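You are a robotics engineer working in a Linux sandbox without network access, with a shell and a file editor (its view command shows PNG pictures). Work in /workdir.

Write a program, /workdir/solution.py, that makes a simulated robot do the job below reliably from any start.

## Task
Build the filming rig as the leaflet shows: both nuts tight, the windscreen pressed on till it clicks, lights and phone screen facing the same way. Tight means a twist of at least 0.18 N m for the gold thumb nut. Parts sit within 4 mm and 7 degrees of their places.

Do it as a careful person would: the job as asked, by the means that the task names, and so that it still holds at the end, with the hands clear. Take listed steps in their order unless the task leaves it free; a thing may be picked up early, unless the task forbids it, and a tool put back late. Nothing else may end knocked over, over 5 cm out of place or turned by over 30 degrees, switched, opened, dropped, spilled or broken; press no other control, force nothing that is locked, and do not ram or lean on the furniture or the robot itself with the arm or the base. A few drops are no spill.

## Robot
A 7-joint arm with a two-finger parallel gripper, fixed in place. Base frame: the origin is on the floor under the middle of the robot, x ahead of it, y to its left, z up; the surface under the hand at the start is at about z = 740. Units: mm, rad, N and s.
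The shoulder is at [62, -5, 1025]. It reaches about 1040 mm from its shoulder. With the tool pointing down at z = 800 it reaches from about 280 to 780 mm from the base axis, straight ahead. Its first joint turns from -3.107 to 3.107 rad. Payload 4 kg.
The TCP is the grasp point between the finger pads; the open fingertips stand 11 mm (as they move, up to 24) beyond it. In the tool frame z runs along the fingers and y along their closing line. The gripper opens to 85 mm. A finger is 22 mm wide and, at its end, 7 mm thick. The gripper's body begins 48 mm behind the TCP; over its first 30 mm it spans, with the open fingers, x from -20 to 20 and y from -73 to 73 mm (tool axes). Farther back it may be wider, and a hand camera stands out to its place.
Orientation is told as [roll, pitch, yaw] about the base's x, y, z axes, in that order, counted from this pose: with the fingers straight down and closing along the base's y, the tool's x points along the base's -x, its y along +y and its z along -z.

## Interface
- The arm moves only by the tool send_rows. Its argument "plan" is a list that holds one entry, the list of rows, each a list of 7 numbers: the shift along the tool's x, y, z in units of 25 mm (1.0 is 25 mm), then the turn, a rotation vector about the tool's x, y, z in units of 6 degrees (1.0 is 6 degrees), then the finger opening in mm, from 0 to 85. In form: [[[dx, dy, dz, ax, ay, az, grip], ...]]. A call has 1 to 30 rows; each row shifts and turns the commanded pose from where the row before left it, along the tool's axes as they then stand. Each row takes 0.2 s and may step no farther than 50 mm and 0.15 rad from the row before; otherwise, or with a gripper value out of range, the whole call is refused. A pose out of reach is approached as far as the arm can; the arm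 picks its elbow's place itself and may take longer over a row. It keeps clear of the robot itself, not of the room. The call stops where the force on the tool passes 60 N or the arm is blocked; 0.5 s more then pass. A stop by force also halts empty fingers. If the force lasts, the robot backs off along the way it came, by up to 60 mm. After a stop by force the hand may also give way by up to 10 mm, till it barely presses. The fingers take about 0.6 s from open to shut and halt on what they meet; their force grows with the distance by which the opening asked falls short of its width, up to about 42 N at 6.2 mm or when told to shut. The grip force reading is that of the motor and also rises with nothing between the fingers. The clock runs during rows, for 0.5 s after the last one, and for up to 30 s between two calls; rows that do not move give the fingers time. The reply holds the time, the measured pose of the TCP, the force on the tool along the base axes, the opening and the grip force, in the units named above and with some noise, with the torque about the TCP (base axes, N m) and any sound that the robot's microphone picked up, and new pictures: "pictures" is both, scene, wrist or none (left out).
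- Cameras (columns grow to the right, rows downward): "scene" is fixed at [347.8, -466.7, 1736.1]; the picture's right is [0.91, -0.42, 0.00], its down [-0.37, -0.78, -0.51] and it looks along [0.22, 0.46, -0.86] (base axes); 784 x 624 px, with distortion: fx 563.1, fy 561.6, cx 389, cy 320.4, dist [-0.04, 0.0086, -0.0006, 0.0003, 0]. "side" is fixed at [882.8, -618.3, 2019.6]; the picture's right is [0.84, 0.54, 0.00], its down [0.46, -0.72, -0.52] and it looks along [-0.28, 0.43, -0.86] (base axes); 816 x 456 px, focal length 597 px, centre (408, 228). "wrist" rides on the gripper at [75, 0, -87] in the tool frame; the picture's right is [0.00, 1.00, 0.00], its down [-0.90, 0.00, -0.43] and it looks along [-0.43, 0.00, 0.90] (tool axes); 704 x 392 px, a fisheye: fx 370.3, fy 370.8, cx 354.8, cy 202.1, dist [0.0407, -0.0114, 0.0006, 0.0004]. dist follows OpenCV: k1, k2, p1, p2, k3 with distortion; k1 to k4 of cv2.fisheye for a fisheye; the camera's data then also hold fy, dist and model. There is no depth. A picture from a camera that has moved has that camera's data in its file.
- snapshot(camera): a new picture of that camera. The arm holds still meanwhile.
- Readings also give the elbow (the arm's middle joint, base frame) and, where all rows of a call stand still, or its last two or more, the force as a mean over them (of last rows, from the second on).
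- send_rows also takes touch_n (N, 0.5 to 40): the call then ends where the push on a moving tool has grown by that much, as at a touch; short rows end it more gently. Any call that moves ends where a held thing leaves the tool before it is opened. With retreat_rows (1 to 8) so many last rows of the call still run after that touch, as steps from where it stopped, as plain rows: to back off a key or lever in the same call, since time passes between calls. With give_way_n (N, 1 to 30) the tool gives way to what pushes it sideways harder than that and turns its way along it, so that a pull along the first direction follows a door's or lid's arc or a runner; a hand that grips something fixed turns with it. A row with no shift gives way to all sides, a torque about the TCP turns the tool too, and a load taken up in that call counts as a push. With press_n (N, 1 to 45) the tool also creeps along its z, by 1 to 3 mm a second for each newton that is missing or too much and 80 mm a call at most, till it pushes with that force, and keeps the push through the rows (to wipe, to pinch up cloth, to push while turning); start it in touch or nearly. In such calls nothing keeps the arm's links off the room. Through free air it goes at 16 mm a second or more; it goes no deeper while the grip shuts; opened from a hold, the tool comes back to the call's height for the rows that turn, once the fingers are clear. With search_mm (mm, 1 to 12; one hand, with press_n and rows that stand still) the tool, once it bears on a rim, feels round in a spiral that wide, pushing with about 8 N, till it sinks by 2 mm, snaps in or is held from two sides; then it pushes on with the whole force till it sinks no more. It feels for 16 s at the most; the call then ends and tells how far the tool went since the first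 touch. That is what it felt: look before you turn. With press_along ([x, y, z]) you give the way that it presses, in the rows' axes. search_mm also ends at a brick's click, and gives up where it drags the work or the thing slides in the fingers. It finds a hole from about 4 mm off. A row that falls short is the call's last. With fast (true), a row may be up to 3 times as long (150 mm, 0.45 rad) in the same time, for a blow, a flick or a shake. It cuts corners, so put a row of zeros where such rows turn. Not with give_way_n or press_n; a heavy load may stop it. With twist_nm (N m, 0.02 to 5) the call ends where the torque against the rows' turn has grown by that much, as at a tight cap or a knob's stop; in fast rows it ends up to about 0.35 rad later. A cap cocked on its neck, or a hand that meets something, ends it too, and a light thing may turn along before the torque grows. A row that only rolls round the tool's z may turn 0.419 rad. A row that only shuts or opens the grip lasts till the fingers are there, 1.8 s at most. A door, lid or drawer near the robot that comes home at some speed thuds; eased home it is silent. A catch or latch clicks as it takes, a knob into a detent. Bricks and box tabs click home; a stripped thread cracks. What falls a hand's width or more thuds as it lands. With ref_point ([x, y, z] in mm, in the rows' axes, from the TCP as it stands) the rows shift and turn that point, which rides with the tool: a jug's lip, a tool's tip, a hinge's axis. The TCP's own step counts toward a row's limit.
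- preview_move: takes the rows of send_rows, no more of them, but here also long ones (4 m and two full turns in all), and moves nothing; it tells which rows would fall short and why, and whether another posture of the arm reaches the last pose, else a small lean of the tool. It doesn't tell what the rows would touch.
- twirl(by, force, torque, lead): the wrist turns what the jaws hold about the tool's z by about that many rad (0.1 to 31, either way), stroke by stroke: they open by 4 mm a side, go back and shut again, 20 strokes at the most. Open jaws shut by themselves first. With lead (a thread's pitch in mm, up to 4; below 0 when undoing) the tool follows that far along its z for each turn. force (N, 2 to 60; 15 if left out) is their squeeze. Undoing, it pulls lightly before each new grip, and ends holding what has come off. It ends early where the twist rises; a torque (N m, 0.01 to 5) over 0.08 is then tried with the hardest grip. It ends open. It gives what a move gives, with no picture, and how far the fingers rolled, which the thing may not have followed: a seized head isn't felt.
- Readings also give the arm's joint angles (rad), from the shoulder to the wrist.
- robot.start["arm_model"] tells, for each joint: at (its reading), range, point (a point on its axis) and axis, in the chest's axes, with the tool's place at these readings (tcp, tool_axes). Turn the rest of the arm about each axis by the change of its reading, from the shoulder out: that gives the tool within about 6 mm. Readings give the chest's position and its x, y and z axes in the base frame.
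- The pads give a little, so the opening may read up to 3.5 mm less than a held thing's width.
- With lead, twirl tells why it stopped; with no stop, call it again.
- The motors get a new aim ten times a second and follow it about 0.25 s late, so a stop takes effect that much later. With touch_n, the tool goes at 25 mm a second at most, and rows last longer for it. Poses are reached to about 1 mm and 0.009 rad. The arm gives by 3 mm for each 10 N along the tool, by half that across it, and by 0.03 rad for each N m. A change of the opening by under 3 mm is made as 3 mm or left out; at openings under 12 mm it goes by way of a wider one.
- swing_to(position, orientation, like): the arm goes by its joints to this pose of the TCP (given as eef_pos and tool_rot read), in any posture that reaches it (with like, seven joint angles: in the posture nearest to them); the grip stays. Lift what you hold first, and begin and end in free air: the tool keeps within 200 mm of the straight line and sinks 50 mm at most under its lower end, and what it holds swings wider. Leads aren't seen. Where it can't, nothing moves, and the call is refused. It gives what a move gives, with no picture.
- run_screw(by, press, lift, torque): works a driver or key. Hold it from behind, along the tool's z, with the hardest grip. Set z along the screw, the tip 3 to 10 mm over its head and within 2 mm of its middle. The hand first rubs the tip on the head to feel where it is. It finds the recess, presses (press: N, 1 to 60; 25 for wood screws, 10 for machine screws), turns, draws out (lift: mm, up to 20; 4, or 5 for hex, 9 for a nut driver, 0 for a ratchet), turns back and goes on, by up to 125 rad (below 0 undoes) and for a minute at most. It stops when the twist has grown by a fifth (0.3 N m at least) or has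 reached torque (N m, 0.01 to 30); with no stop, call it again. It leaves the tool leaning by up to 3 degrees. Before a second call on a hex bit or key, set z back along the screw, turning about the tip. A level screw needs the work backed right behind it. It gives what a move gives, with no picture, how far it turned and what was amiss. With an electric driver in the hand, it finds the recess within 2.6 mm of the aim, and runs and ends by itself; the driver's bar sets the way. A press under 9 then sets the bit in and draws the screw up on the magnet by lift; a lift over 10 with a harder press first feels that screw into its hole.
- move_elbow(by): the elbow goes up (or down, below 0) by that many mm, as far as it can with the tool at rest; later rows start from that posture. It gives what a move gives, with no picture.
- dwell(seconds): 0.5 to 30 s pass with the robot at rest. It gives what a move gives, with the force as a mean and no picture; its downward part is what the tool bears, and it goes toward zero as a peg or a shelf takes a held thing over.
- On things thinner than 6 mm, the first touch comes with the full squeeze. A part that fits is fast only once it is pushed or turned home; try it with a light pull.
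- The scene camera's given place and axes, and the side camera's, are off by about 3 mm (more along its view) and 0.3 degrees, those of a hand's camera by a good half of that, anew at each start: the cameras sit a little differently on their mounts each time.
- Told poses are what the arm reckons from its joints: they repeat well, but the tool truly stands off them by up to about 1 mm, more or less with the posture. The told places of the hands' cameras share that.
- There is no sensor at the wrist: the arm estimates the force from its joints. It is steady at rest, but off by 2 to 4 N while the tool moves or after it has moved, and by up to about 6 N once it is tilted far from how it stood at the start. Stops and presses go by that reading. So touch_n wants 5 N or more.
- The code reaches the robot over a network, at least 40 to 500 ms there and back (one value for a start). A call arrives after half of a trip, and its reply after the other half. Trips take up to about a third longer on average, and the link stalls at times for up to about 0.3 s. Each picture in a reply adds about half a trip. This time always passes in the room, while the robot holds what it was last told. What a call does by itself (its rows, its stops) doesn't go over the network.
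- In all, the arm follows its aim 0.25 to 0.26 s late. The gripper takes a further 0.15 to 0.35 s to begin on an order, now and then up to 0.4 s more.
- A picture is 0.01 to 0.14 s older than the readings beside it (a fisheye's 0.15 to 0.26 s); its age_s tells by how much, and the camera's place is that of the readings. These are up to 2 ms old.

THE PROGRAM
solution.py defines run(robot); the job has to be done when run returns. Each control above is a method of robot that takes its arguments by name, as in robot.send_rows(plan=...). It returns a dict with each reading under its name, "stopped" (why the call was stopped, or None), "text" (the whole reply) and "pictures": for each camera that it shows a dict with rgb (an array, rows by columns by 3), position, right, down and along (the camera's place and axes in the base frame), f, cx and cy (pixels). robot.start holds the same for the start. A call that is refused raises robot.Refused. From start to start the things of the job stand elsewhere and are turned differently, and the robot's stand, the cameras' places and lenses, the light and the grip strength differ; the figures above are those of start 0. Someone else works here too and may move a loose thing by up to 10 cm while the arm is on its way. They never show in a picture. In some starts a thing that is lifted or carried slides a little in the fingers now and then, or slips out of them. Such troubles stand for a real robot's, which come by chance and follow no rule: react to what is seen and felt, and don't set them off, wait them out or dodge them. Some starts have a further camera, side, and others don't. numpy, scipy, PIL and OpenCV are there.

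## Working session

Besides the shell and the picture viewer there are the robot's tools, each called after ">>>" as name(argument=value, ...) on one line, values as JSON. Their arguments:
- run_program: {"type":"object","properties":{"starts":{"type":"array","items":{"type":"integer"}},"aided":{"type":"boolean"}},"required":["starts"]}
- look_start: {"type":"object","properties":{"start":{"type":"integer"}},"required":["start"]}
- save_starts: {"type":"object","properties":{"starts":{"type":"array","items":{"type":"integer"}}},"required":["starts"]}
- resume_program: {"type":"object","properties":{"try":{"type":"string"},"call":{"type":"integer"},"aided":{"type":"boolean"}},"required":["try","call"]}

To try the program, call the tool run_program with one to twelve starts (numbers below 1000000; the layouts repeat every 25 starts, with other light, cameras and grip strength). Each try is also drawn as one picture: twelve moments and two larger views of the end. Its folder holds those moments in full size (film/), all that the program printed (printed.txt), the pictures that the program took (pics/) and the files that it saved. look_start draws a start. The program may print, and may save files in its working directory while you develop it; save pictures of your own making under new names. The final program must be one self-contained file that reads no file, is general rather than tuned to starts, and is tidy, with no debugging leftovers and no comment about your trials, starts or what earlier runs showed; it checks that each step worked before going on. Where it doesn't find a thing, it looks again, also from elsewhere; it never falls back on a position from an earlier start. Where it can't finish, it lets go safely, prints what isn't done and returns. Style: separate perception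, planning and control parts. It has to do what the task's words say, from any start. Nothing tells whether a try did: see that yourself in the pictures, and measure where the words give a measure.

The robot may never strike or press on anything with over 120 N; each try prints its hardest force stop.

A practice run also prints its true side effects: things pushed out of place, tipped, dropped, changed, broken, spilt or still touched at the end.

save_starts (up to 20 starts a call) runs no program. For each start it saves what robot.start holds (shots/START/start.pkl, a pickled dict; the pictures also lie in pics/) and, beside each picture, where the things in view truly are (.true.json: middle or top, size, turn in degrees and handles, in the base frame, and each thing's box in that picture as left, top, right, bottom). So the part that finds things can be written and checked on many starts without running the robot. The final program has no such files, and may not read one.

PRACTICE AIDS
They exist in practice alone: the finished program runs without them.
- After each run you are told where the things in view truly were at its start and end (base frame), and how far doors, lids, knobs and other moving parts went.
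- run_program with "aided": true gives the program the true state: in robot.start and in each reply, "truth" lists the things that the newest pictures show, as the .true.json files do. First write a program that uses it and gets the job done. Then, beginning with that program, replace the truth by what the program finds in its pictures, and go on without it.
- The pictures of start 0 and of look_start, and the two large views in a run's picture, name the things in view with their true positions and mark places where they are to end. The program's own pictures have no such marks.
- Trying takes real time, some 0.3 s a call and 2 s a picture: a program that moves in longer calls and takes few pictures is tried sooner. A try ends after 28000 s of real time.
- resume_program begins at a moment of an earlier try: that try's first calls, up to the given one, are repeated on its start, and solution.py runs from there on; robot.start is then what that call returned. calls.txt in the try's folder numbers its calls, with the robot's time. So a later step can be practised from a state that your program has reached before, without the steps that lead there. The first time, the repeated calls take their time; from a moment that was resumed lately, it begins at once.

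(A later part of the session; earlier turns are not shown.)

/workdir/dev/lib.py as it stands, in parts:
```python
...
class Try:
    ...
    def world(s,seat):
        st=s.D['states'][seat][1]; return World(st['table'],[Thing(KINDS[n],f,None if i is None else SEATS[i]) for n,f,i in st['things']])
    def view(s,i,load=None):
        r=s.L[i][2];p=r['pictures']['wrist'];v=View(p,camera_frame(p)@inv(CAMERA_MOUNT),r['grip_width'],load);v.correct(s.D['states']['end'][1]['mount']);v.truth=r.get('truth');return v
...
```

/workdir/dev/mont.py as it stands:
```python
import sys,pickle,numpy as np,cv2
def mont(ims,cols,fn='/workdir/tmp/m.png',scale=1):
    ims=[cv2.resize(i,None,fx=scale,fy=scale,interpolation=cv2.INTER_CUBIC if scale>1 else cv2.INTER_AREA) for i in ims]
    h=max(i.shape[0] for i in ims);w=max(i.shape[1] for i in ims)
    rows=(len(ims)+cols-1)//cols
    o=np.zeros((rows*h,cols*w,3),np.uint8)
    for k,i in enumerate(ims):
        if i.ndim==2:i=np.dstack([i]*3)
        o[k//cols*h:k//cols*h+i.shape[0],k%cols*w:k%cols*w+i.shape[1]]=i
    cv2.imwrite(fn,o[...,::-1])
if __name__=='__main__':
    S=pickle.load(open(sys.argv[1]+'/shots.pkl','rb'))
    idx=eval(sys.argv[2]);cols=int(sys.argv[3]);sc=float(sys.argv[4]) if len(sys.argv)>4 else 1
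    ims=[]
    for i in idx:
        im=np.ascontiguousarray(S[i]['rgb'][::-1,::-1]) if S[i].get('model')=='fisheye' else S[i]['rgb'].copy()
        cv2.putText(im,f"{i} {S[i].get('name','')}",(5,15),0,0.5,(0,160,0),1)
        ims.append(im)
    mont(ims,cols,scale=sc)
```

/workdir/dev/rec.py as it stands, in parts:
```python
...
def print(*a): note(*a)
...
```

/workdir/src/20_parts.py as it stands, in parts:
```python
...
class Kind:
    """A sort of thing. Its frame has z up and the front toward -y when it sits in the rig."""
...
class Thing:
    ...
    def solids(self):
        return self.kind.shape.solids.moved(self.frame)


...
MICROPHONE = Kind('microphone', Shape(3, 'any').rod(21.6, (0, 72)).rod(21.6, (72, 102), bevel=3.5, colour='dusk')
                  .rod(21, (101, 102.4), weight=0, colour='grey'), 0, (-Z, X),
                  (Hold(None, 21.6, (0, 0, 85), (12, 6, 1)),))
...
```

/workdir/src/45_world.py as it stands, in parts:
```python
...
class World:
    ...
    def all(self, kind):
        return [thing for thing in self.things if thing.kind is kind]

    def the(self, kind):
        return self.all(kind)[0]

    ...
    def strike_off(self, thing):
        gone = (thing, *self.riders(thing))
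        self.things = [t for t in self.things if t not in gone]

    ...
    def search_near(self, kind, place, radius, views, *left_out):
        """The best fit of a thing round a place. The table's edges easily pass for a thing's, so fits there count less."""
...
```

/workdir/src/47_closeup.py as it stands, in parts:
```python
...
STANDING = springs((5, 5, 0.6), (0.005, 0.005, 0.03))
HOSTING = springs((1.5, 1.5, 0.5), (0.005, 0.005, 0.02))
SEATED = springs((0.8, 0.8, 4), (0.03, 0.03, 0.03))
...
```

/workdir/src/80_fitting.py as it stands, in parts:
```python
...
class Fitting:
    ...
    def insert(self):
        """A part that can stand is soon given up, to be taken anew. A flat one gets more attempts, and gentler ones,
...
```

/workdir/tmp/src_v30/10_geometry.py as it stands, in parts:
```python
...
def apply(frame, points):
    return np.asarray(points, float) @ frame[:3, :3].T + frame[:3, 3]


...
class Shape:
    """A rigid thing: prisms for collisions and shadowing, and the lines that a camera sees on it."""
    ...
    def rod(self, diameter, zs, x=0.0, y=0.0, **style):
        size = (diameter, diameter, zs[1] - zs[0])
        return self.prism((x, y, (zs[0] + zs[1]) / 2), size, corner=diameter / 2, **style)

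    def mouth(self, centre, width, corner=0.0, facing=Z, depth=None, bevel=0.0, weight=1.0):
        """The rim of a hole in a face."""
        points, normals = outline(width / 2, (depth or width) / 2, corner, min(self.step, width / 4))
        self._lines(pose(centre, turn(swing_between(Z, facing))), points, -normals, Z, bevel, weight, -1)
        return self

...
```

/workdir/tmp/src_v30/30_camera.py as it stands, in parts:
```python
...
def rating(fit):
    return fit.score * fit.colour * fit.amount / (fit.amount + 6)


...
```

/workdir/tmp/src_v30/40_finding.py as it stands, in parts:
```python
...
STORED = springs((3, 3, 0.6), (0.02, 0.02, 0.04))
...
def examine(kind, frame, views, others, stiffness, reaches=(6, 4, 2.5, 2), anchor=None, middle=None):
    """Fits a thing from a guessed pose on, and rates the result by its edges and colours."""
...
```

```bash
cd /workdir; cat src/48_load.py src/80_fitting.py
```

```text
# =====================================================================================
# Perception: the part in the fingers
# =====================================================================================

PAD_MIDDLE = 10 * Z
GRASPED = springs((0.4, 0.15, 0.05), (0.008, 0.005, 0.012))
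HELD = springs((0.4, 0.15, 0.05), (0.002, 0.005, 0.004))
SLID = springs((0.4, 0.2, 0.3), (0.006, 0.005, 0.006))
ROLLED = springs((1, 0.5, 1), 0.015)
SHOWN = springs((2, 0.2, 2), (0.006, 0.03, 0.015))
SLIDES = np.array([(x, 0, z) for x in np.linspace(-15, 15, 51) for z in range(-10, 21)])
FINE_SLIDES = np.array([(x, 0, z) for x in np.linspace(-0.4, 0.4, 5) for z in np.linspace(-0.6, 0.6, 5)])
PIVOTS = [0] + [side * angle for angle in (1.5, 3, 5, 7, 9, 12, 15, 19, 24, 30) for side in (1, -1)]
FINE_PIVOTS, ROLLS = np.linspace(-39, 39, 53), range(-30, 31)
ROLL_AXES = {MOUNT: (Z, 0 * Z), RING_LIGHT: (Y, 81 * Z)}    # of parts that are round where they are held, but not all over


def can_roll(kind, in_hand):
    return kind in ROLL_AXES and abs(in_hand[1, :3] @ ROLL_AXES[kind][0]) < 0.7


def edge_support(shape, view, ridges, frame, slides):
    """For each slide from this pose: how much of the shape's lines lies on edges, and how much is in sight.
    A line counts by how far a slide moves it across itself."""
    points, along, _, weight, _ = shape.contours(apply(inv(frame), view.eye))
    points = apply(frame, points)
    flow = view.flow(points)[1]
    run = np.einsum('nij,nj->ni', flow, along @ frame[:3, :3].T)
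    normals = unit(run[:, ::-1] * (-1, 1))
    telling = 0.04 + norm(np.einsum('ni,nij->nj', normals, flow)[:, ::2]) / 3
    pixels = view.project(points + slides[:, None]).astype(np.float32)
    weight = weight * np.minimum(norm(run) * shape.step / 4, 1) * telling * view.open_at(pixels)
    hits = (cv2.remap(ridges, pixels, None, cv2.INTER_LINEAR) * normals ** 2).sum(2)
    return (weight * (hits - 0.2)).sum(1), weight.sum(1)


def off_colour(kind, view, frame, slides):
    """For each slide from this pose: the share of a part's surface that is seen in a wrong colour."""
    eye = apply(inv(frame), view.eye)
    some = np.random.default_rng(0).permutation(len(kind.skin))[:150]
    some = some[(unit(eye - kind.skin[some]) * kind.normals[some]).sum(1) > 0.15]
    some = some[~kind.shape.solids.crossed(eye, kind.skin[some] + 1.5 * kind.normals[some]).any(1)]
    wrong, seen = np.zeros(len(slides)), np.zeros(len(slides))
    for colour in np.unique(kind.paint[some]):
        pixels = view.project(apply(frame, kind.skin[some[kind.paint[some] == colour]]) + slides[:, None])
        wrong += ((1.0 - lookup(view.likeness(colour), pixels)) * view.open_at(pixels)).sum(1, dtype=float)
        seen += view.open_at(pixels).sum(1)
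    return (wrong + 1) / (seen + 3)


def lined_up(view):
    """A fixed camera's view with the tool frame as its world, in line with the back of the nearer finger."""
    view, slides = view.from_hand(), SLIDES[norm(SLIDES) < 7]
    view.hand_mask()[:] = 0
    shape = finger_back_shape(view.opening, np.sign(view.eye[1]))
    points, normals, prisms = shape.skin(1)
    seen = normals @ unit(view.eye) > 0.7
    shades = np.log(lookup(view.tones()[..., 0], view.project(points[seen] + slides[:, None])) + 10)
    pad = np.array(shape.colours)[prisms[seen]] == 'grey'
    pattern = unit(shades - shades.mean(1, keepdims=True)) @ unit(pad - pad.mean())
    support, amount = edge_support(shape, view, view.ridges(), np.eye(4), slides)
    slide = slides[(support / amount.max(initial=1) + 2 * pattern - 0.01 * norm(slides)).argmax()]
    view.frame = inv(fit_pose(shape, pose(slide), [view], springs((1, 0.01, 1), 1e-4), (2, 2)).frame) @ view.frame
    return view.from_hand()


class Outline:
    """A held part's lines, corrected by what a picture of the hand camera has shown of them."""

    def __init__(self, kind):
        self.kind, self.step = kind, kind.shape.step
        count = len(kind.shape.lines) + 2 * len(kind.shape.barrels)
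        self.offset, self.worth = np.zeros((count, 3)), np.ones(count)

    def contours(self, eye):
        point, along, out, weight, number = self.kind.shape.contours(eye)
        return point + self.offset[number], along, out, weight * self.worth[number], number

    def in_tool_frame(self, view):
        return view.from_hand(view.opening / self.kind.size[0] if self.kind is WINDSCREEN else 1)

    def settled(self, in_hand, views, stiffness, reaches=(4, 3, 2, 2)):
        return fit_pose(self, in_hand, views, stiffness, reaches, middle=apply(inv(in_hand), PAD_MIDDLE)).frame

    def correct(self, in_hand, view):
        found = match_edges(view, self, in_hand, 3)
        if found:
            gap = 0.6 * found.gap * found.trust / norm(found.slope) ** 2
            self.offset[found.number] = gap[:, None] * found.slope @ in_hand[:3, :3]
            self.worth *= 0.6
            self.worth[found.number] = 0.4 + 0.6 * found.trust

    def learn(self, in_hand, view):
        """Takes in the picture of the grasp; gives the part's pose in the tool frame as that shows it."""
        view = self.in_tool_frame(view)
        in_hand = self.settled(in_hand, [view], GRASPED, (6, 5, 4, 3, 2, 2))
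        self.correct(in_hand, view)
        return in_hand

    def is_there(self, in_hand, view):
        return colour_agreement(self.kind, in_hand, [self.in_tool_frame(view)], None) > 0.2

    def merit(self, view, ridges, frame, slides, scale):
        """How well each slide from this pose explains a view."""
        colour_weight = 0.15 if view.fisheye else 0.8
        return edge_support(self, view, ridges, frame, slides)[0] / scale - colour_weight * off_colour(self.kind, view, frame, slides)

    def likeliest(self, in_hand, views, pivots, doubt):
        """The pose, slid and pivoted between the pads, that best explains the views; `doubt` weighs against large changes.
        Also tells whether it is clearly better than no change."""
        sharp = [view.ridges() for view in views]
        scales = [math.sqrt(20 * edge_support(self, *pair, in_hand, SLIDES)[1].max() + 1) for pair in zip(views, sharp)]

        def merit(frame, angle, slides, ridges=sharp):
            worth = sum(self.merit(view, edges, frame, slides, scale) for view, edges, scale in zip(views, ridges, scales))
            return worth - doubt * (norm(slides) + 3 * abs(angle) ** 0.75)

        guesses = []
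        for angle in pivots:
            frame = turned_about(in_hand, angle * DEG * Y, PAD_MIDDLE)
            coarse = merit(frame, angle, SLIDES)
            for _ in range(2 if angle else 8):
                slides = SLIDES[coarse.argmax()] + FINE_SLIDES
                coarse[norm(SLIDES - slides.mean(0)) < 1.5] = -np.inf
                fine = merit(frame, angle, slides)
                guesses.append((fine.max(), frame, angle, slides[[fine.argmax()]]))
        _, frame, angle, slide = max(guesses, key=lambda guess: guess[0])
        firm, lenient = self.settled(in_hand, views, HELD), [cv2.dilate(edges, disc(1)) for edges in sharp]
        return shifted(frame, slide[0]), merit(frame, angle, slide, lenient) > 1.1 * merit(firm, 0, 0 * slide, lenient) + 0.01

    def share_on_edges(self, in_hand, view):
        support, amount = edge_support(self, view, cv2.dilate(view.ridges(), disc(1)), in_hand, np.zeros((1, 3)))
        return support[0] / (amount[0] + 1)

    def locate(self, in_hand, view):
        """Where the hand camera sees the part in the tool frame now, and whether it has slid from where it sat."""
        view = self.in_tool_frame(view)
        firm, (frame, better) = self.settled(in_hand, [view], HELD), self.likeliest(in_hand, [view], PIVOTS, 0.005)
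        slid = self.settled(frame, [view], SLID)
        better = better and self.share_on_edges(slid, view) > self.share_on_edges(firm, view) + 0.075
        return slid if better else firm, better

    def rolled(self, in_hand, views):
        """The pose, rolled between the pads, that best explains the views."""
        (axis, hub), lenient = ROLL_AXES[self.kind], [cv2.dilate(view.ridges(), disc(1)) for view in views]
        return max((in_hand @ turned_about(np.eye(4), roll * DEG * axis, hub) for roll in ROLLS), key=lambda frame: sum(
            edge_support(self, view, ridges, frame, FINE_SLIDES)[0].mean() for view, ridges in zip(views, lenient)))

    def measure(self, in_hand, view, side_view):
        """Takes in a picture of the hand camera and one from the side.
        Gives the part's pose in the tool frame, or None if the side view does not show the part."""
        views = [self.in_tool_frame(view), lined_up(side_view)]
        frame = self.likeliest(in_hand, views[1:], FINE_PIVOTS, 0.0005)[0]
        frame = self.settled(frame, views[1:], SHOWN, (3, 2, 2))
        if rating(examine(self.kind, frame, views[1:], Solids(), HELD, (2,))) < CONVINCING:
            return None
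        if can_roll(self.kind, frame):
            frame = self.rolled(self.settled(frame, views, ROLLED, (8, 6, 4, 3)), views)
        frame = self.settled(frame, views, ROLLED if can_roll(self.kind, frame) else SLID, (3, 2, 2))
        self.correct(frame, views[0])
        return frame


# =====================================================================================
# Control: fitting a part into its seat
# =====================================================================================

THREAD_PITCH, NUT_TORQUE, LEAST_NUT_ROLL = 1.25, 0.3, 20.0
GRIP_PUSH, FIRMEST_PUSH = 24.0, 52.0
OVERRUN = 11.0    # the arm gives, so it aims this far beyond a place at which it expects a touch
NUDGES = ((0, 0), (0, 0), (1.5, 0), (-1.5, 0), (0, 0), (0, 1.5), (0, -1.5), (3, 0), (0, 0), (-3, 0), (1.5, 1.5), (-1.5, -1.5))


def has_clicked(arm):
    return arm.heard('click', 'snap')


def looks_seated(worker, thing):
    fit = fit_in_seat(worker.world, thing, [worker.look()])
    return fit.score > 0.42 and fit.amount > 15 and -4 < fit.frame[2, 3] - thing.frame[2, 3] < 2.5


def press_on(worker, thing, force):
    """Presses on a seated part's top with the fingertips; gives how far it was felt to stand above its place."""
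    arm, (touch, opening) = worker.arm, pressing_pose(worker.world, thing)
    above = shifted(touch, (HOVER + thing.seat.entry) * Z)
    worker.set_fingers(opening)
    worker.travel(above)
    arm.rest(3)
    idle = arm.force
    if arm.lower(above[2, 3] - touch[2, 3] + OVERRUN):
        arm.push(force, idle, touch[2, 3] - (9 if thing.kind is WINDSCREEN else 4))
    short = arm.tool[2, 3] - touch[2, 3]
    arm.move(above, speed=100)
    return short


def press_home(worker, thing):
    """Presses on a part until it is felt, or heard, to be home. One that will not go home has to be fitted anew."""
    for force in (thing.seat.push, min(1.35 * thing.seat.push, FIRMEST_PUSH)):
        short = press_on(worker, thing, force)
        if has_clicked(worker.arm) if thing.kind is WINDSCREEN else -4 < short < 2.5:
            return
    if short > 3:
        thing.frame, thing.seat = shifted(thing.frame, short * Z), None
        raise Setback(f'the {thing.kind.name} does not go home')
    if short < -4 and not looks_seated(worker, thing):
        worker.lose(thing)


def check_rig(worker):
    """Looks over the parts on the bar: one that has fallen out is lost, one that may not be home is pressed on."""
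    world, views = worker.world, worker.look_at_rig()
    for thing in [thing for thing in world.things if thing.seat]:
        on_top = thing.seat.push and thing.seat.host is not BASE
        if on_top and has_fallen(world, thing, views):
            worker.lose(thing)
        if not thing.checked or (on_top and stands_proud(world, thing, views)):
            thing.checked = True
            press_home(worker, topmost(world, thing))


class Fitting:
    """Brings the held part into its seat, makes it fast, and checks that it sits there."""

    def __init__(self, worker, target):
        self.worker, self.arm, self.world, self.load = worker, worker.arm, worker.world, worker.load
        self.seat, self.kind, self.host = target.seat, target.seat.kind, worker.world.the(target.seat.host)
        self.in_host = inv(self.host.frame) @ target.frame
        self.views = []
        self.home = None           # the tool's pose once the part is in its seat
        self.idle = None           # the force reading in free air

    @property
    def target(self):
        return Target(self.host.frame @ self.in_host, self.seat)

    @property
    def short(self):
        """How far the held part still is above its place."""
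        return self.arm.tool[2, 3] - self.home[2, 3]

    def run(self):
        self.insert()
        if not self.seat.panel:
            self.arm.push(12, self.idle, self.home[2, 3] + 1)
            self.worker.let_go(shifted(self.target.frame, self.short * Z))
            return
        firm = self.screw_down() if self.kind is NUT else self.push_home()
        thing = self.worker.let_go(self.host.frame @ pose(self.seat.place), self.seat)
        if not (looks_seated(self.worker, thing) and firm):
            press_home(self.worker, thing)
        thing.checked = True

    def hover(self):
        """The tool's pose just above the seat, for the way that the part now sits in the fingers."""
        if self.load.has_slid:
            space, frame = Space(self.world), self.target.frame
            targets = [Target(alike, self.seat) for alike in sorted(self.kind.alike(frame), key=lambda f: angle_between(f, frame))]
            target = next((target for target in targets if still_fits(space, self.load.grasp, target)), None)
            if not target:
                raise Setback(f'the {self.kind.name} sits badly in the fingers')
            self.in_host = inv(self.host.frame) @ target.frame
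        return shifted(self.target.frame @ inv(self.load.in_hand), self.target.drop * Z)

    def look(self):
        """Looks at the held part and at the host that is to take it; tells whether the host is where it was."""
        view, in_hand = self.worker.look_at_load()
        self.views = self.views[-2:] + [view]
        fit = examine(self.host.kind, self.host.frame, self.views, self.world.solids(self.host), HOSTING, (7, 4, 2.5, 2))
        if rating(fit) > ABSENT:
            self.world.move(self.host, fit.frame)
        self.home, self.idle = self.target.frame @ inv(in_hand), self.arm.force
        return fit.score > 0.35

    def look_from_the_side(self):
        stands = vantages(Space(self.world), self.worker.body(), self.hover(), self.host, self.world.solids(self.host))
        self.worker.travel(stands[0] if stands else self.hover())
        self.views = []
        return self.look()

    def find_host(self, first):
        """Makes sure of where the host is: at first a look from the side may do, else the whole rig is looked over."""
        if not (first and self.look_from_the_side()):
            views = self.worker.look_at_rig()
            if not self.look_from_the_side() and self.host.seat and any(
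                    fault(self.world, self.host, views) for fault in (has_fallen, stands_proud)):
                raise Setback(f'the {self.host.kind.name} has come out of its seat')

    def take_aim(self):
        for _ in range(4):
            if self.load.in_doubt:
                self.worker.show_load()
            self.worker.travel(self.hover())
            self.look()
            if not self.load.in_doubt and norm(self.hover()[:3, 3] - self.arm.aim[:3, 3]) < 3:
                return True
        return False

    def lower(self):
        """Lowers the part until it meets something. The filter's rails end below the top of the light's face,
        so it comes down in front of that face and is laid against it."""
        arm, front = self.arm, -self.host.frame[:3, 1]
        if self.host.kind is FILL_LIGHT:
            arm.move_by(2.5 * front, speed=20)
            if arm.lower(HOVER + 3):
                return True
            arm.move_by(-3.2 * front, speed=15)
        return arm.lower(arm.aim[2, 3] - self.home[2, 3] + OVERRUN)

    def enter(self, nudge, firmly, feel_round):
        """Lowers the part onto its seat; tells whether it has gone in."""
        arm, inside = self.arm, self.seat.inside
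        aside = unit(self.home[:3, 1] * (1, 1, 0))
        arm.move(shifted(self.home, self.target.drop * Z + nudge[0] * np.cross(Z, aside) + nudge[1] * aside), speed=40)
        touched = self.lower()
        self.worker.check_hold()
        if not touched:
            return False
        if self.short > inside and firmly:
            arm.push(min(self.seat.push, 18 if self.kind.stands else 12), self.idle, self.home[2, 3] + 1)
        if self.short > inside and feel_round:
            arm.rest(3, press_n=12, search_mm=3, press_along=(-arm.tool[2, :3]).tolist())
            arm.aim = arm.tool
        self.worker.check_hold()
        return self.short < inside and (self.kind.stands or not self.has_given_way()) and self.short > -6

    def has_given_way(self):
        """Whether a flat part, instead of going in, has been pushed back or swung aside between the pads."""
        in_hand = self.worker.look_at_load()[1]
        off = (self.arm.tool @ in_hand - self.target.frame)[:3, 3]
        return self.load.in_doubt and (off[2] > self.seat.inside or norm(off[:2]) > 10)

    def insert(self):
        """A part that can stand is soon given up, to be taken anew. A flat one gets more attempts, and gentler ones,
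        since it easily pivots between the pads."""
        for attempt, nudge in enumerate(NUDGES[:7] if self.kind.stands else NUDGES):
            if attempt in (1, 4, 8):
                self.worker.show_load()
            if attempt % 4 == 0:
                self.find_host(first=not attempt)
            if self.take_aim():
                self.arm.sounds.clear()
                if self.enter(nudge, firmly=self.kind.stands or attempt > 0, feel_round=attempt in (4, 8)):
                    return
                self.arm.move_by(max(self.target.drop - self.short, HOVER) * Z, speed=40)
        raise Setback(f'the {self.kind.name} did not go in')

    def push_home(self):
        """Pushes the part in as hard as the fingers hold it; tells whether that has brought it home."""
        force = min(self.seat.push, GRIP_PUSH)
        felt = self.arm.push(force, self.idle, self.home[2, 3] - 3)
        if self.kind is WINDSCREEN:
            return has_clicked(self.arm)
        return felt > force - 4 and abs(self.short) < 2 and not self.load.has_slid

    def screw_down(self):
        """Turns the nut until it is tight. One that jams early, or never tightens, is taken off again."""
        arm, rolled = self.arm, 0.0
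        for _ in range(6):
            rolled += arm.twirl(by=31, force=20, torque=NUT_TORQUE, lead=THREAD_PITCH)
            if arm.stopped_by('torque asked') and rolled > LEAST_NUT_ROLL:
                return True
        for _ in range(5):
            arm.twirl(by=-31, force=40, lead=-THREAD_PITCH)
            if arm.reply['stopped']:
                break
        arm.grip(0)
        self.worker.check_hold()
        if arm.move_by(self.target.drop * Z, speed=25, touch_n=8):
            raise Setback('the thumb nut did not run down its thread')
        return False
```

```bash
cd /workdir; for r in 221 222 223 224 225 226; do echo "## $r"; grep -vE "  load|push [0-9]" runs/031_start$r/notes.txt | cut -c1-110 | grep -A400 "DROPPED light" | grep -E "take light|missed|SHOVE|width|Not done|CAPPED|NEAR light" | head -9; grep -c Setback runs/031_start$r/notes.txt; done; python dev/calls.py 031_start224 676-682 | cut -c1-150; cat src/70_arm.py | sed -n 1,129p
```

```text
## 221
[541]   NEAR light filter 0.67(0.69/0.99/274) [ -1.9  -11.42 -97.83] tilt 90  T[ 0.2 -0.6 -0.5] t90
[567] take light filter cost 4.99 w 23.5 tilt 45 up-tilt 45
[577]   width 24.0
[633]   NEAR light filter 0.00(0.00/0.00/0) [-392.11 -147.48 -841.49] tilt 0  T[392. 149. 842.] t1
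[663]   NEAR light filter 0.00(0.00/0.00/0) [-392.22 -147.49 -841.62] tilt 0  T[392. 149. 842.] t1
[693]   NEAR light filter 0.00(0.00/0.00/0) [-392.1  -147.67 -841.53] tilt 0  T[392. 149. 842.] t1
[723]   NEAR light filter 0.00(0.00/0.00/0) [-392.18 -147.25 -841.71] tilt 0  T[392. 149. 842.] t1
[753]   NEAR light filter 0.00(0.00/0.00/0) [-392.16 -147.59 -841.57] tilt 0  T[392. 149. 842.] t1
[754] Not done: these parts are not fitted: phone (step 6), pop shield (step 7), windscreen (step 7).
9
## 222
[619]   NEAR light filter 0.68(0.70/1.00/270) [  8.55  14.73 -96.21] tilt 90  T[-0.2 -0.7 -0.9] t90
[648] take light filter cost 4.42 w 23.5 tilt 22 up-tilt 68
[660] Setback: the fingers missed the light filter.
[682] take light filter cost 4.35 w 23.5 tilt 15 up-tilt 75
[694] Setback: the fingers missed the light filter.
[716] take light filter cost 7.42 w 23.5 tilt 23 up-tilt 68
[728] Setback: the fingers missed the light filter.
[750] take light filter cost 7.36 w 23.5 tilt 15 up-tilt 75
[762] Setback: the fingers missed the light filter.
16
## 223
[652]   NEAR light filter 0.70(0.73/0.98/272) [ -4.77  14.47 -97.97] tilt 90  T[-1.2 -0.3 -0.6] t90
[667] take light filter cost 4.15 w 23.5 tilt 0 up-tilt 90
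[678]   width 24.0
[688] take light filter cost 5.38 w 23.5 tilt 60 up-tilt 30
[701]   width 24.0
[847] Not done: these parts are not fitted: microphone (step 6), pop shield (step 7), windscreen (step 7).
11
## 224
[669]   NEAR light filter 0.70(0.72/0.99/273) [ -6.03 -18.87 -98.52] tilt 90  T[-0.9 -0.2 -0.7] t90
[669] take light filter cost 4.42 w 23.5 tilt 23 up-tilt 68
[682] Setback: the fingers missed the light filter.
[708] take light filter cost 7.2 w 23.5 tilt 32 up-tilt 60
[722] Setback: the fingers missed the light filter.
[749] take light filter cost 4.5 w 23.5 tilt 0 up-tilt 90
[759]   width 23.9
[801]   NEAR light filter 0.54(0.68/0.80/271) [ 118.42  -31.55 -451.16] tilt 90  T[-1.   0.  -0.7] t90
[801] take light filter cost 4.42 w 23.5 tilt 23 up-tilt 68
16
## 225
[433]   NEAR light filter 0.30(0.33/0.93/283) [-14.24  -3.88 -98.49] tilt 90  T[ 2.1  0.6 11.3] t109
[451]   NEAR light filter 0.44(0.49/0.93/188) [ 0. -0.  0.] tilt 90  T[-0.1  3.4 11.3] t109
[451] take light filter cost 5.17 w 23.5 tilt 53 up-tilt 38
[456]   NEAR light filter 0.29(0.34/0.91/149) [ 1.03 -0.72 -0.12] tilt 90  T[-1.1  4.1 11.5] t109
[458]   NEAR light filter 0.27(0.30/0.92/290) [-0.02 -0.23 -0.11] tilt 90  T[-1.1  4.3 11.4] t109
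[462]   width 24.4
[541] take light filter cost 5.17 w 23.5 tilt 52 up-tilt 38
[547] take light filter cost 5.17 w 23.5 tilt 53 up-tilt 38
[556]   width 23.9
11
## 226
[604]   NEAR light filter 0.53(0.63/0.86/249) [-12.61   6.24 -97.04] tilt 90  T[-0.7 -1.4 -1.6] t90
[604] take light filter cost 4.42 w 23.5 tilt 23 up-tilt 68
[617] Setback: the fingers missed the light filter.
[636]   NEAR light filter 0.61(0.67/0.95/168) [ 20.91 -86.85  -0.68] tilt 90  T[ 0.6 -0.2 -1.1] t90
[644] take light filter cost 4.42 w 23.5 tilt 23 up-tilt 68
[657] Setback: the fingers missed the light filter.
[684] take light filter cost 7.52 w 23.5 tilt 30 up-tilt 60
[696] Setback: the fingers missed the light filter.
[723] take light filter cost 4.5 w 23.5 tilt 0 up-tilt 90
14
676 rows2 pictures=wrist t 1892.9 [391.7, -318.0, 813.5] F [1.27, 1.23, 0.85] T [-0.35, 0.2, -0.18] w 39.5 q [-0.49  0.68  0.03  1.83  0.58  0.74 -2.0
677 rows7 touch_n=14 t 1896.0 [381.2, -334.2, 767.4] F [-0.1, 1.5, 1.8] T [-0.27, 0.0, -0.01] w 39.5 q [-0.51  0.77  0.06  1.85  0.64  0.62 -2.11] joi
678 rows4 touch_n=7 t 1897.6 [381.8, -334.0, 764.7] F [1.3, 1.0, 1.4] T [-0.09, 0.13, -0.04] w 39.5 q [-0.5   0.78  0.07  1.85  0.64  0.61 -2.11] join
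679 rows1  t 1898.6 [381.3, -334.3, 765.9] F [1.0, -0.1, 1.1] T [0.07, 0.12, -0.06] w 39.5 q [-0.5   0.78  0.07  1.85  0.64  0.61 -2.11] joints allow 
680 rows2  t 1900.5 [382.6, -334.2, 766.8] F [1.73, 0.28, 5.1] T [0.13, 0.1, -0.13] w 0.0 q [-0.5   0.77  0.07  1.85  0.64  0.61 -2.11] joints allow a
681 rows2  t 1902.9 [382.5, -334.0, 766.9] F [1.8, -0.21, 2.54] T [-0.04, 0.12, -0.18] w 40.1 q [-0.5   0.77  0.06  1.85  0.63  0.62 -2.1 ] joints all
682 rows4  t 1904.5 [390.6, -317.7, 813.6] F [1.3, 0.1, 2.0] T [0.07, 0.09, -0.24] w 40.1 q [-0.48  0.67  0.04  1.84  0.57  0.73 -2.06] joints allow a

# =====================================================================================
# Control: moving the arm and the fingers
# =====================================================================================

ROW_SECONDS, ROW_SHIFT, ROW_TURN, MOST_ROWS = 0.2, 25.0, 6 * DEG, 30
SKID = 4.5


def paced(path, speed):
    """A pose for each row along a path, starting and ending gently."""
    legs = [max(norm(b[:3, 3] - a[:3, 3]), 340 * angle_between(a, b), 1e-6) for a, b in zip(path, path[1:])]
    count = math.ceil(1.5 * sum(legs) / (speed * ROW_SECONDS))
    time = np.arange(1, count + 1) / count
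    stations = np.interp(time ** 2 * (3 - 2 * time) * sum(legs), np.cumsum([0, *legs]), np.arange(len(path)))
    return [blend(path[i], path[i + 1], s - i) for s, i in zip(stations, np.minimum(stations.astype(int), len(legs) - 1))]


class Arm:
    """Sends moves to the robot; keeps its latest readings and the pose that it aims at."""

    def __init__(self, robot):
        self.robot = robot
        self.bias = np.zeros(3)
        self.asked = WIDEST
        self.sounds = []
        self.note(robot.start)

    def note(self, reply, aim=None):
        """Takes over a reply's readings; tool poses are kept in line with the hand camera's told place."""
        self.reply = reply
        self.joints = np.array(reply['joint angles'], float)
        self.opening = float(reply['grip_width'])
        self.force = np.array(reply.get('mean force', reply['ft_force']), float)
        self.sounds += [line for line in reply['text'].splitlines() if line.startswith('heard')]
        picture = (reply.get('pictures') or {}).get('wrist')
        if picture:
            self.tool = camera_frame(picture) @ inv(CAMERA_MOUNT)
            self.bias += (self.tool[:3, 3] - reply['eef_pos'] - self.bias) * (0.1 if self.bias.any() else 1)
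        else:
            rot = Rotation.from_euler('xyz', reply['tool_rot']).as_matrix() @ FINGERS_DOWN
            self.tool = pose(self.bias + reply['eef_pos'], rot)
        arrived = not reply['stopped'] and 'out of reach' not in reply['text']
        self.aim = aim if arrived and aim is not None else self.tool
        return arrived

    def heard(self, *sounds):
        return any(sound in line for line in self.sounds for sound in sounds)

    def stopped_by(self, cause):
        return cause in (self.reply['stopped'] or '')

    def follow(self, poses, **options):
        """Sends one row for each pose; tells whether the rows ran to their end."""
        for i in range(0, len(poses), MOST_ROWS):
            some = poses[i:i + MOST_ROWS]
            steps = [inv(a) @ b for a, b in zip([self.aim, *some], some)]
            rows = np.array([[*(s[:3, 3] / ROW_SHIFT), *(rotvec_of(s[:3, :3]) / ROW_TURN), self.asked] for s in steps])
            if not self.note(self.robot.send_rows(plan=[rows.round(6).tolist()], **options), some[-1]):
                return False
        return True

    def move(self, *goals, speed=230, settle=0, **options):
        """Goes in straight lines through the goals, easing in and out of each."""
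        poses = [p for leg in zip((self.aim, *goals), goals) for p in paced(leg, speed)]
        return self.follow(poses + poses[-1:] * settle, **options)

    def glide(self, path, speed=230):
        """Goes along a path without halting at its poses."""
        return self.follow(paced([self.aim, *path], speed))

    def move_by(self, shift, **options):
        return self.move(shifted(self.aim, shift), **options)

    def rest(self, rows, **options):
        return self.follow([self.aim] * rows, **options)

    def swing(self, start, end, is_clear=None):
        """Goes from one posture to another: by the joints where that is clear and allowed, else by rows the same way."""
        hops = math.ceil(np.abs((end - start) / (1.1, 1, 1, 1, 1.4, 0.9, 2.2)).max() + 1e-6)
        stops = np.linspace(start, end, hops + 1)
        for before, stop in zip(stops, stops[1:]):
            tool, arrived = tool_of(stop), None
            if not is_clear or is_clear(self.joints, stop):
                angles = Rotation.from_matrix(tool[:3, :3] @ FINGERS_DOWN).as_euler('xyz')
                with contextlib.suppress(self.robot.Refused):
                    arrived = self.note(self.robot.swing_to(position=(tool[:3, 3] - self.bias).tolist(),
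                                                            orientation=angles.tolist(), like=stop.tolist()), tool)
            if not (self.glide(swing_path(before, stop)[1:]) if arrived is None else arrived):
                return False
        return True

    def lower(self, depth, touch=8):
        """Goes straight down until the tool meets something, by this depth at the most."""
        count = math.ceil(depth / 2.5)
        return not self.follow([shifted(self.aim, -depth * (i + 1) / count * Z) for i in range(count)], touch_n=touch)

    def push(self, force, idle, floor):
        """Pushes down with this force over the idle reading, unless the tool sinks below the floor or skids aside;
        then eases off. Gives the force that was felt."""
        felt, spot = 0.0, self.tool[:2, 3]
        for _ in range(14):
            if felt > force - 2 or self.tool[2, 3] < floor or norm(self.tool[:2, 3] - spot) > SKID:
                break
            self.move_by(-min(0.45 * (force - felt), 8) * Z, speed=30, settle=2)
            felt = self.force[2] - idle[2]
        self.move_by(max(self.tool[2, 3] - self.aim[2, 3] - 0.5, 0) * Z, speed=40)
        return felt

    def twirl(self, **options):
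        """Turns what is between the fingers; gives the angle by which they rolled."""
        self.note(self.robot.twirl(**options))
        self.asked = min(self.opening, WIDEST)
        return abs(self.reply.get('fingers rolled', 0))

    def grip(self, opening, rows=2):
        self.asked = float(np.clip(opening, 0, WIDEST))
        self.rest(rows)
        return self.opening

    def snapshot(self, camera):
        return self.robot.snapshot(camera=camera)['pictures'][camera]

    def picture(self):
        """A picture of the hand camera, taken once the arm has come to rest in free air."""
        self.rest(2, pictures='wrist')
        if norm(self.tool[:3, 3] - self.aim[:3, 3]) > 1.5 or angle_between(self.tool, self.aim) > 0.015:
            self.aim = self.tool
        return self.reply['pictures']['wrist']
```

```bash
cd /workdir; export OMP_NUM_THREADS=1 OPENBLAS_NUM_THREADS=1; cp -r src tmp/src_v31; cat > tmp/a.py <<'E'
import sys; sys.path.insert(0,'dev')
from lib import *
def mk(head,top,d=22,w=1):
    s=Shape(3,'any').rod(d,(0,74),bevel=(1.5,0)).rod(d+.2,(74,78),colour='gold',weight=w).rod(d,(78,102),bevel=(0,3.5),colour=head).rod(16,(101,102.4),weight=0,colour=top).mouth((0,0,102.4),16,8,weight=.5)
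    return Kind('microphone',s,0,(-Z,X))
KS={'old':MICROPHONE,'dusk':mk('dusk','grey'),'any':mk('any','grey'),'any w0':mk('any','grey',w=0),'any21.6':mk('any','grey',21.6)}
R={}
for run in ['030_start%d'%n for n in (212,213,216,217,218,219)]+['029_start%d'%n for n in (203,204,205,207)]:
    T=Try(run); S=T.D['states']
    pics=[i for i,(n,k,r) in enumerate(T.L) if not isinstance(r,str) and 'wrist' in r['pictures']]
    def test(tag,W,t,V,st=STANDING):
        o=W.solids(*W.all(MICROPHONE))
        for n,K in KS.items():
            f=examine(K,t.frame,V,o,st,(7,4,2.5,2)); R.setdefault(tag,{}).setdefault(n,[]).append(rating(f))
    W=T.world(0); t=W.the(MICROPHONE); test('survey',W,t,[T.view(i) for i in pics if i<=S[0][0]][:9],STORED)
    W=T.world(8); t=W.the(MICROPHONE); P=[i for i in pics if i>S[8][0]]; test('side',W,t,[T.view(P[0])]); test('ready',W,t,[T.view(P[0]),T.view(P[1])])
    W2=T.world(9); P=[i for i in pics if i<=S[9][0]]; test('seated',W2,W2.the(MICROPHONE),[T.view(P[-1])],SEATED)
    W3=T.world(12); P=[i for i in pics if i>S[12][0]]; test('host',W3,W3.the(MICROPHONE),[T.view(P[3])],HOSTING)
    P=[i for i in pics if i>S[9][0]]; test('absent',W2,t,[T.view(i) for i in P[:2]],STORED)
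for tag in R:
    for n in KS: print(tag,n.ljust(8),np.array(R[tag][n]),'%.2f'%np.mean(R[tag][n]))
for run,idx in (('031_start223',(486,488)),('031_start226',(469,471)),('031_start222',(351,353)),('031_start225',(304,306))):
    T=Try(run); V=[T.view(i) for i in idx]; t=[t for t in V[0].truth if 'pencil' in t['name']][0]; W=T.world(8); W.strike_off(W.the(MICROPHONE))
    for n,K in list(KS.items())[1:]:
        f=W.search_near(K,np.array(t['centre'])+(30,20,0),200,V); print(run,n,'%.2f %.2f %.2f'%(rating(f),f.score,f.colour),apply(f.frame,K.middle)-t['centre'],f.frame[:3,2])
E
python tmp/a.py
```

```text
survey old      [0.53 0.53 0.56 0.52 0.49 0.52 0.47 0.59 0.5  0.49] 0.52
survey dusk     [0.49 0.48 0.5  0.44 0.47 0.44 0.43 0.5  0.43 0.43] 0.46
survey any      [0.5  0.49 0.51 0.46 0.49 0.46 0.44 0.51 0.45 0.46] 0.48
survey any w0   [0.52 0.51 0.54 0.48 0.49 0.5  0.47 0.54 0.49 0.48] 0.50
survey any21.6  [0.52 0.5  0.53 0.49 0.5  0.49 0.46 0.52 0.47 0.49] 0.50
side old      [0.46 0.41 0.44 0.4  0.46 0.4  0.32 0.39 0.39 0.44] 0.41
side dusk     [0.48 0.48 0.46 0.45 0.47 0.43 0.37 0.41 0.39 0.48] 0.44
side any      [0.5  0.47 0.51 0.47 0.46 0.44 0.38 0.45 0.42 0.51] 0.46
side any w0   [0.5  0.48 0.51 0.49 0.47 0.46 0.38 0.48 0.44 0.55] 0.48
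side any21.6  [0.52 0.51 0.55 0.5  0.52 0.45 0.4  0.48 0.42 0.53] 0.49
ready old      [0.43 0.37 0.47 0.42 0.39 0.37 0.3  0.4  0.44 0.48] 0.41
ready dusk     [0.45 0.44 0.48 0.47 0.46 0.4  0.38 0.43 0.42 0.5 ] 0.44
ready any      [0.47 0.45 0.54 0.48 0.47 0.41 0.4  0.47 0.47 0.54] 0.47
ready any w0   [0.47 0.47 0.56 0.5  0.49 0.43 0.41 0.48 0.48 0.57] 0.49
ready any21.6  [0.5  0.5  0.57 0.51 0.52 0.44 0.44 0.48 0.5  0.56] 0.50
seated old      [0.36 0.27 0.42 0.41 0.36 0.28 0.28 0.25 0.46 0.43] 0.35
seated dusk     [0.34 0.29 0.39 0.4  0.35 0.31 0.26 0.22 0.44 0.4 ] 0.34
seated any      [0.44 0.42 0.43 0.51 0.43 0.4  0.37 0.38 0.47 0.4 ] 0.42
seated any w0   [0.45 0.41 0.43 0.49 0.43 0.4  0.37 0.4  0.46 0.41] 0.42
seated any21.6  [0.43 0.39 0.43 0.5  0.43 0.4  0.37 0.38 0.47 0.39] 0.42
host old      [0.45 0.44 0.38 0.45 0.36 0.46 0.3  0.47 0.48 0.35] 0.41
host dusk     [0.38 0.38 0.38 0.37 0.31 0.42 0.23 0.36 0.45 0.36] 0.36
host any      [0.4  0.37 0.39 0.39 0.32 0.43 0.29 0.4  0.44 0.37] 0.38
host any w0   [0.45 0.36 0.39 0.38 0.34 0.42 0.31 0.44 0.44 0.38] 0.39
host any21.6  [0.45 0.37 0.39 0.38 0.35 0.44 0.34 0.4  0.43 0.38] 0.39
absent old      [0.   0.   0.03 0.   0.   0.05 0.12 0.   0.04 0.05] 0.03
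absent dusk     [0.   0.   0.02 0.   0.   0.07 0.09 0.   0.03 0.03] 0.02
absent any      [0.   0.   0.03 0.   0.   0.09 0.12 0.   0.05 0.05] 0.03
absent any w0   [0.   0.   0.03 0.   0.   0.07 0.11 0.   0.07 0.05] 0.03
absent any21.6  [0.   0.   0.03 0.   0.   0.09 0.13 0.   0.06 0.05] 0.04
031_start223 dusk 0.50 0.66 0.80 [ 1.79  1.28 -0.18] [0.07 1.   0.  ]
031_start223 any 0.51 0.66 0.80 [ 1.78  1.27 -0.18] [0.07 1.   0.  ]
031_start223 any w0 0.48 0.63 0.80 [ 1.76  1.31 -0.34] [0.07 1.   0.  ]
031_start223 any21.6 0.51 0.66 0.80 [ 1.75  1.31 -0.34] [0.07 1.   0.  ]
031_start226 dusk 0.39 0.56 0.73 [0.39 2.3  0.21] [-0.07  1.   -0.  ]
031_start226 any 0.43 0.56 0.80 [0.36 2.31 0.2 ] [-0.07  1.   -0.  ]
031_start226 any w0 0.40 0.53 0.79 [ 0.28  2.12 -0.1 ] [-0.07  1.    0.  ]
031_start226 any21.6 0.43 0.56 0.79 [0.36 2.33 0.06] [-0.07  1.   -0.  ]
031_start222 dusk 0.38 0.52 0.76 [ 1.26  1.17 -0.35] [ 0.87 -0.5   0.  ]
031_start222 any 0.40 0.52 0.80 [ 1.3   1.21 -0.15] [ 0.87 -0.5   0.  ]
031_start222 any w0 0.36 0.46 0.80 [ 1.41  1.16 -0.25] [ 0.87 -0.5   0.  ]
031_start222 any21.6 0.41 0.53 0.80 [ 1.13  0.92 -0.59] [ 0.87 -0.5   0.  ]
031_start225 dusk 0.19 0.27 0.73 [ 2.47 -3.17  0.02] [ 0.99 -0.12 -0.  ]
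031_start225 any 0.41 0.54 0.80 [ 1.48 -0.04 -0.17] [1.   0.02 0.  ]
031_start225 any w0 0.38 0.49 0.80 [ 1.44 -0.02 -0.14] [1.   0.02 0.  ]
031_start225 any21.6 0.42 0.54 0.80 [ 1.43 -0.19 -0.28] [ 1.    0.02 -0.  ]
```

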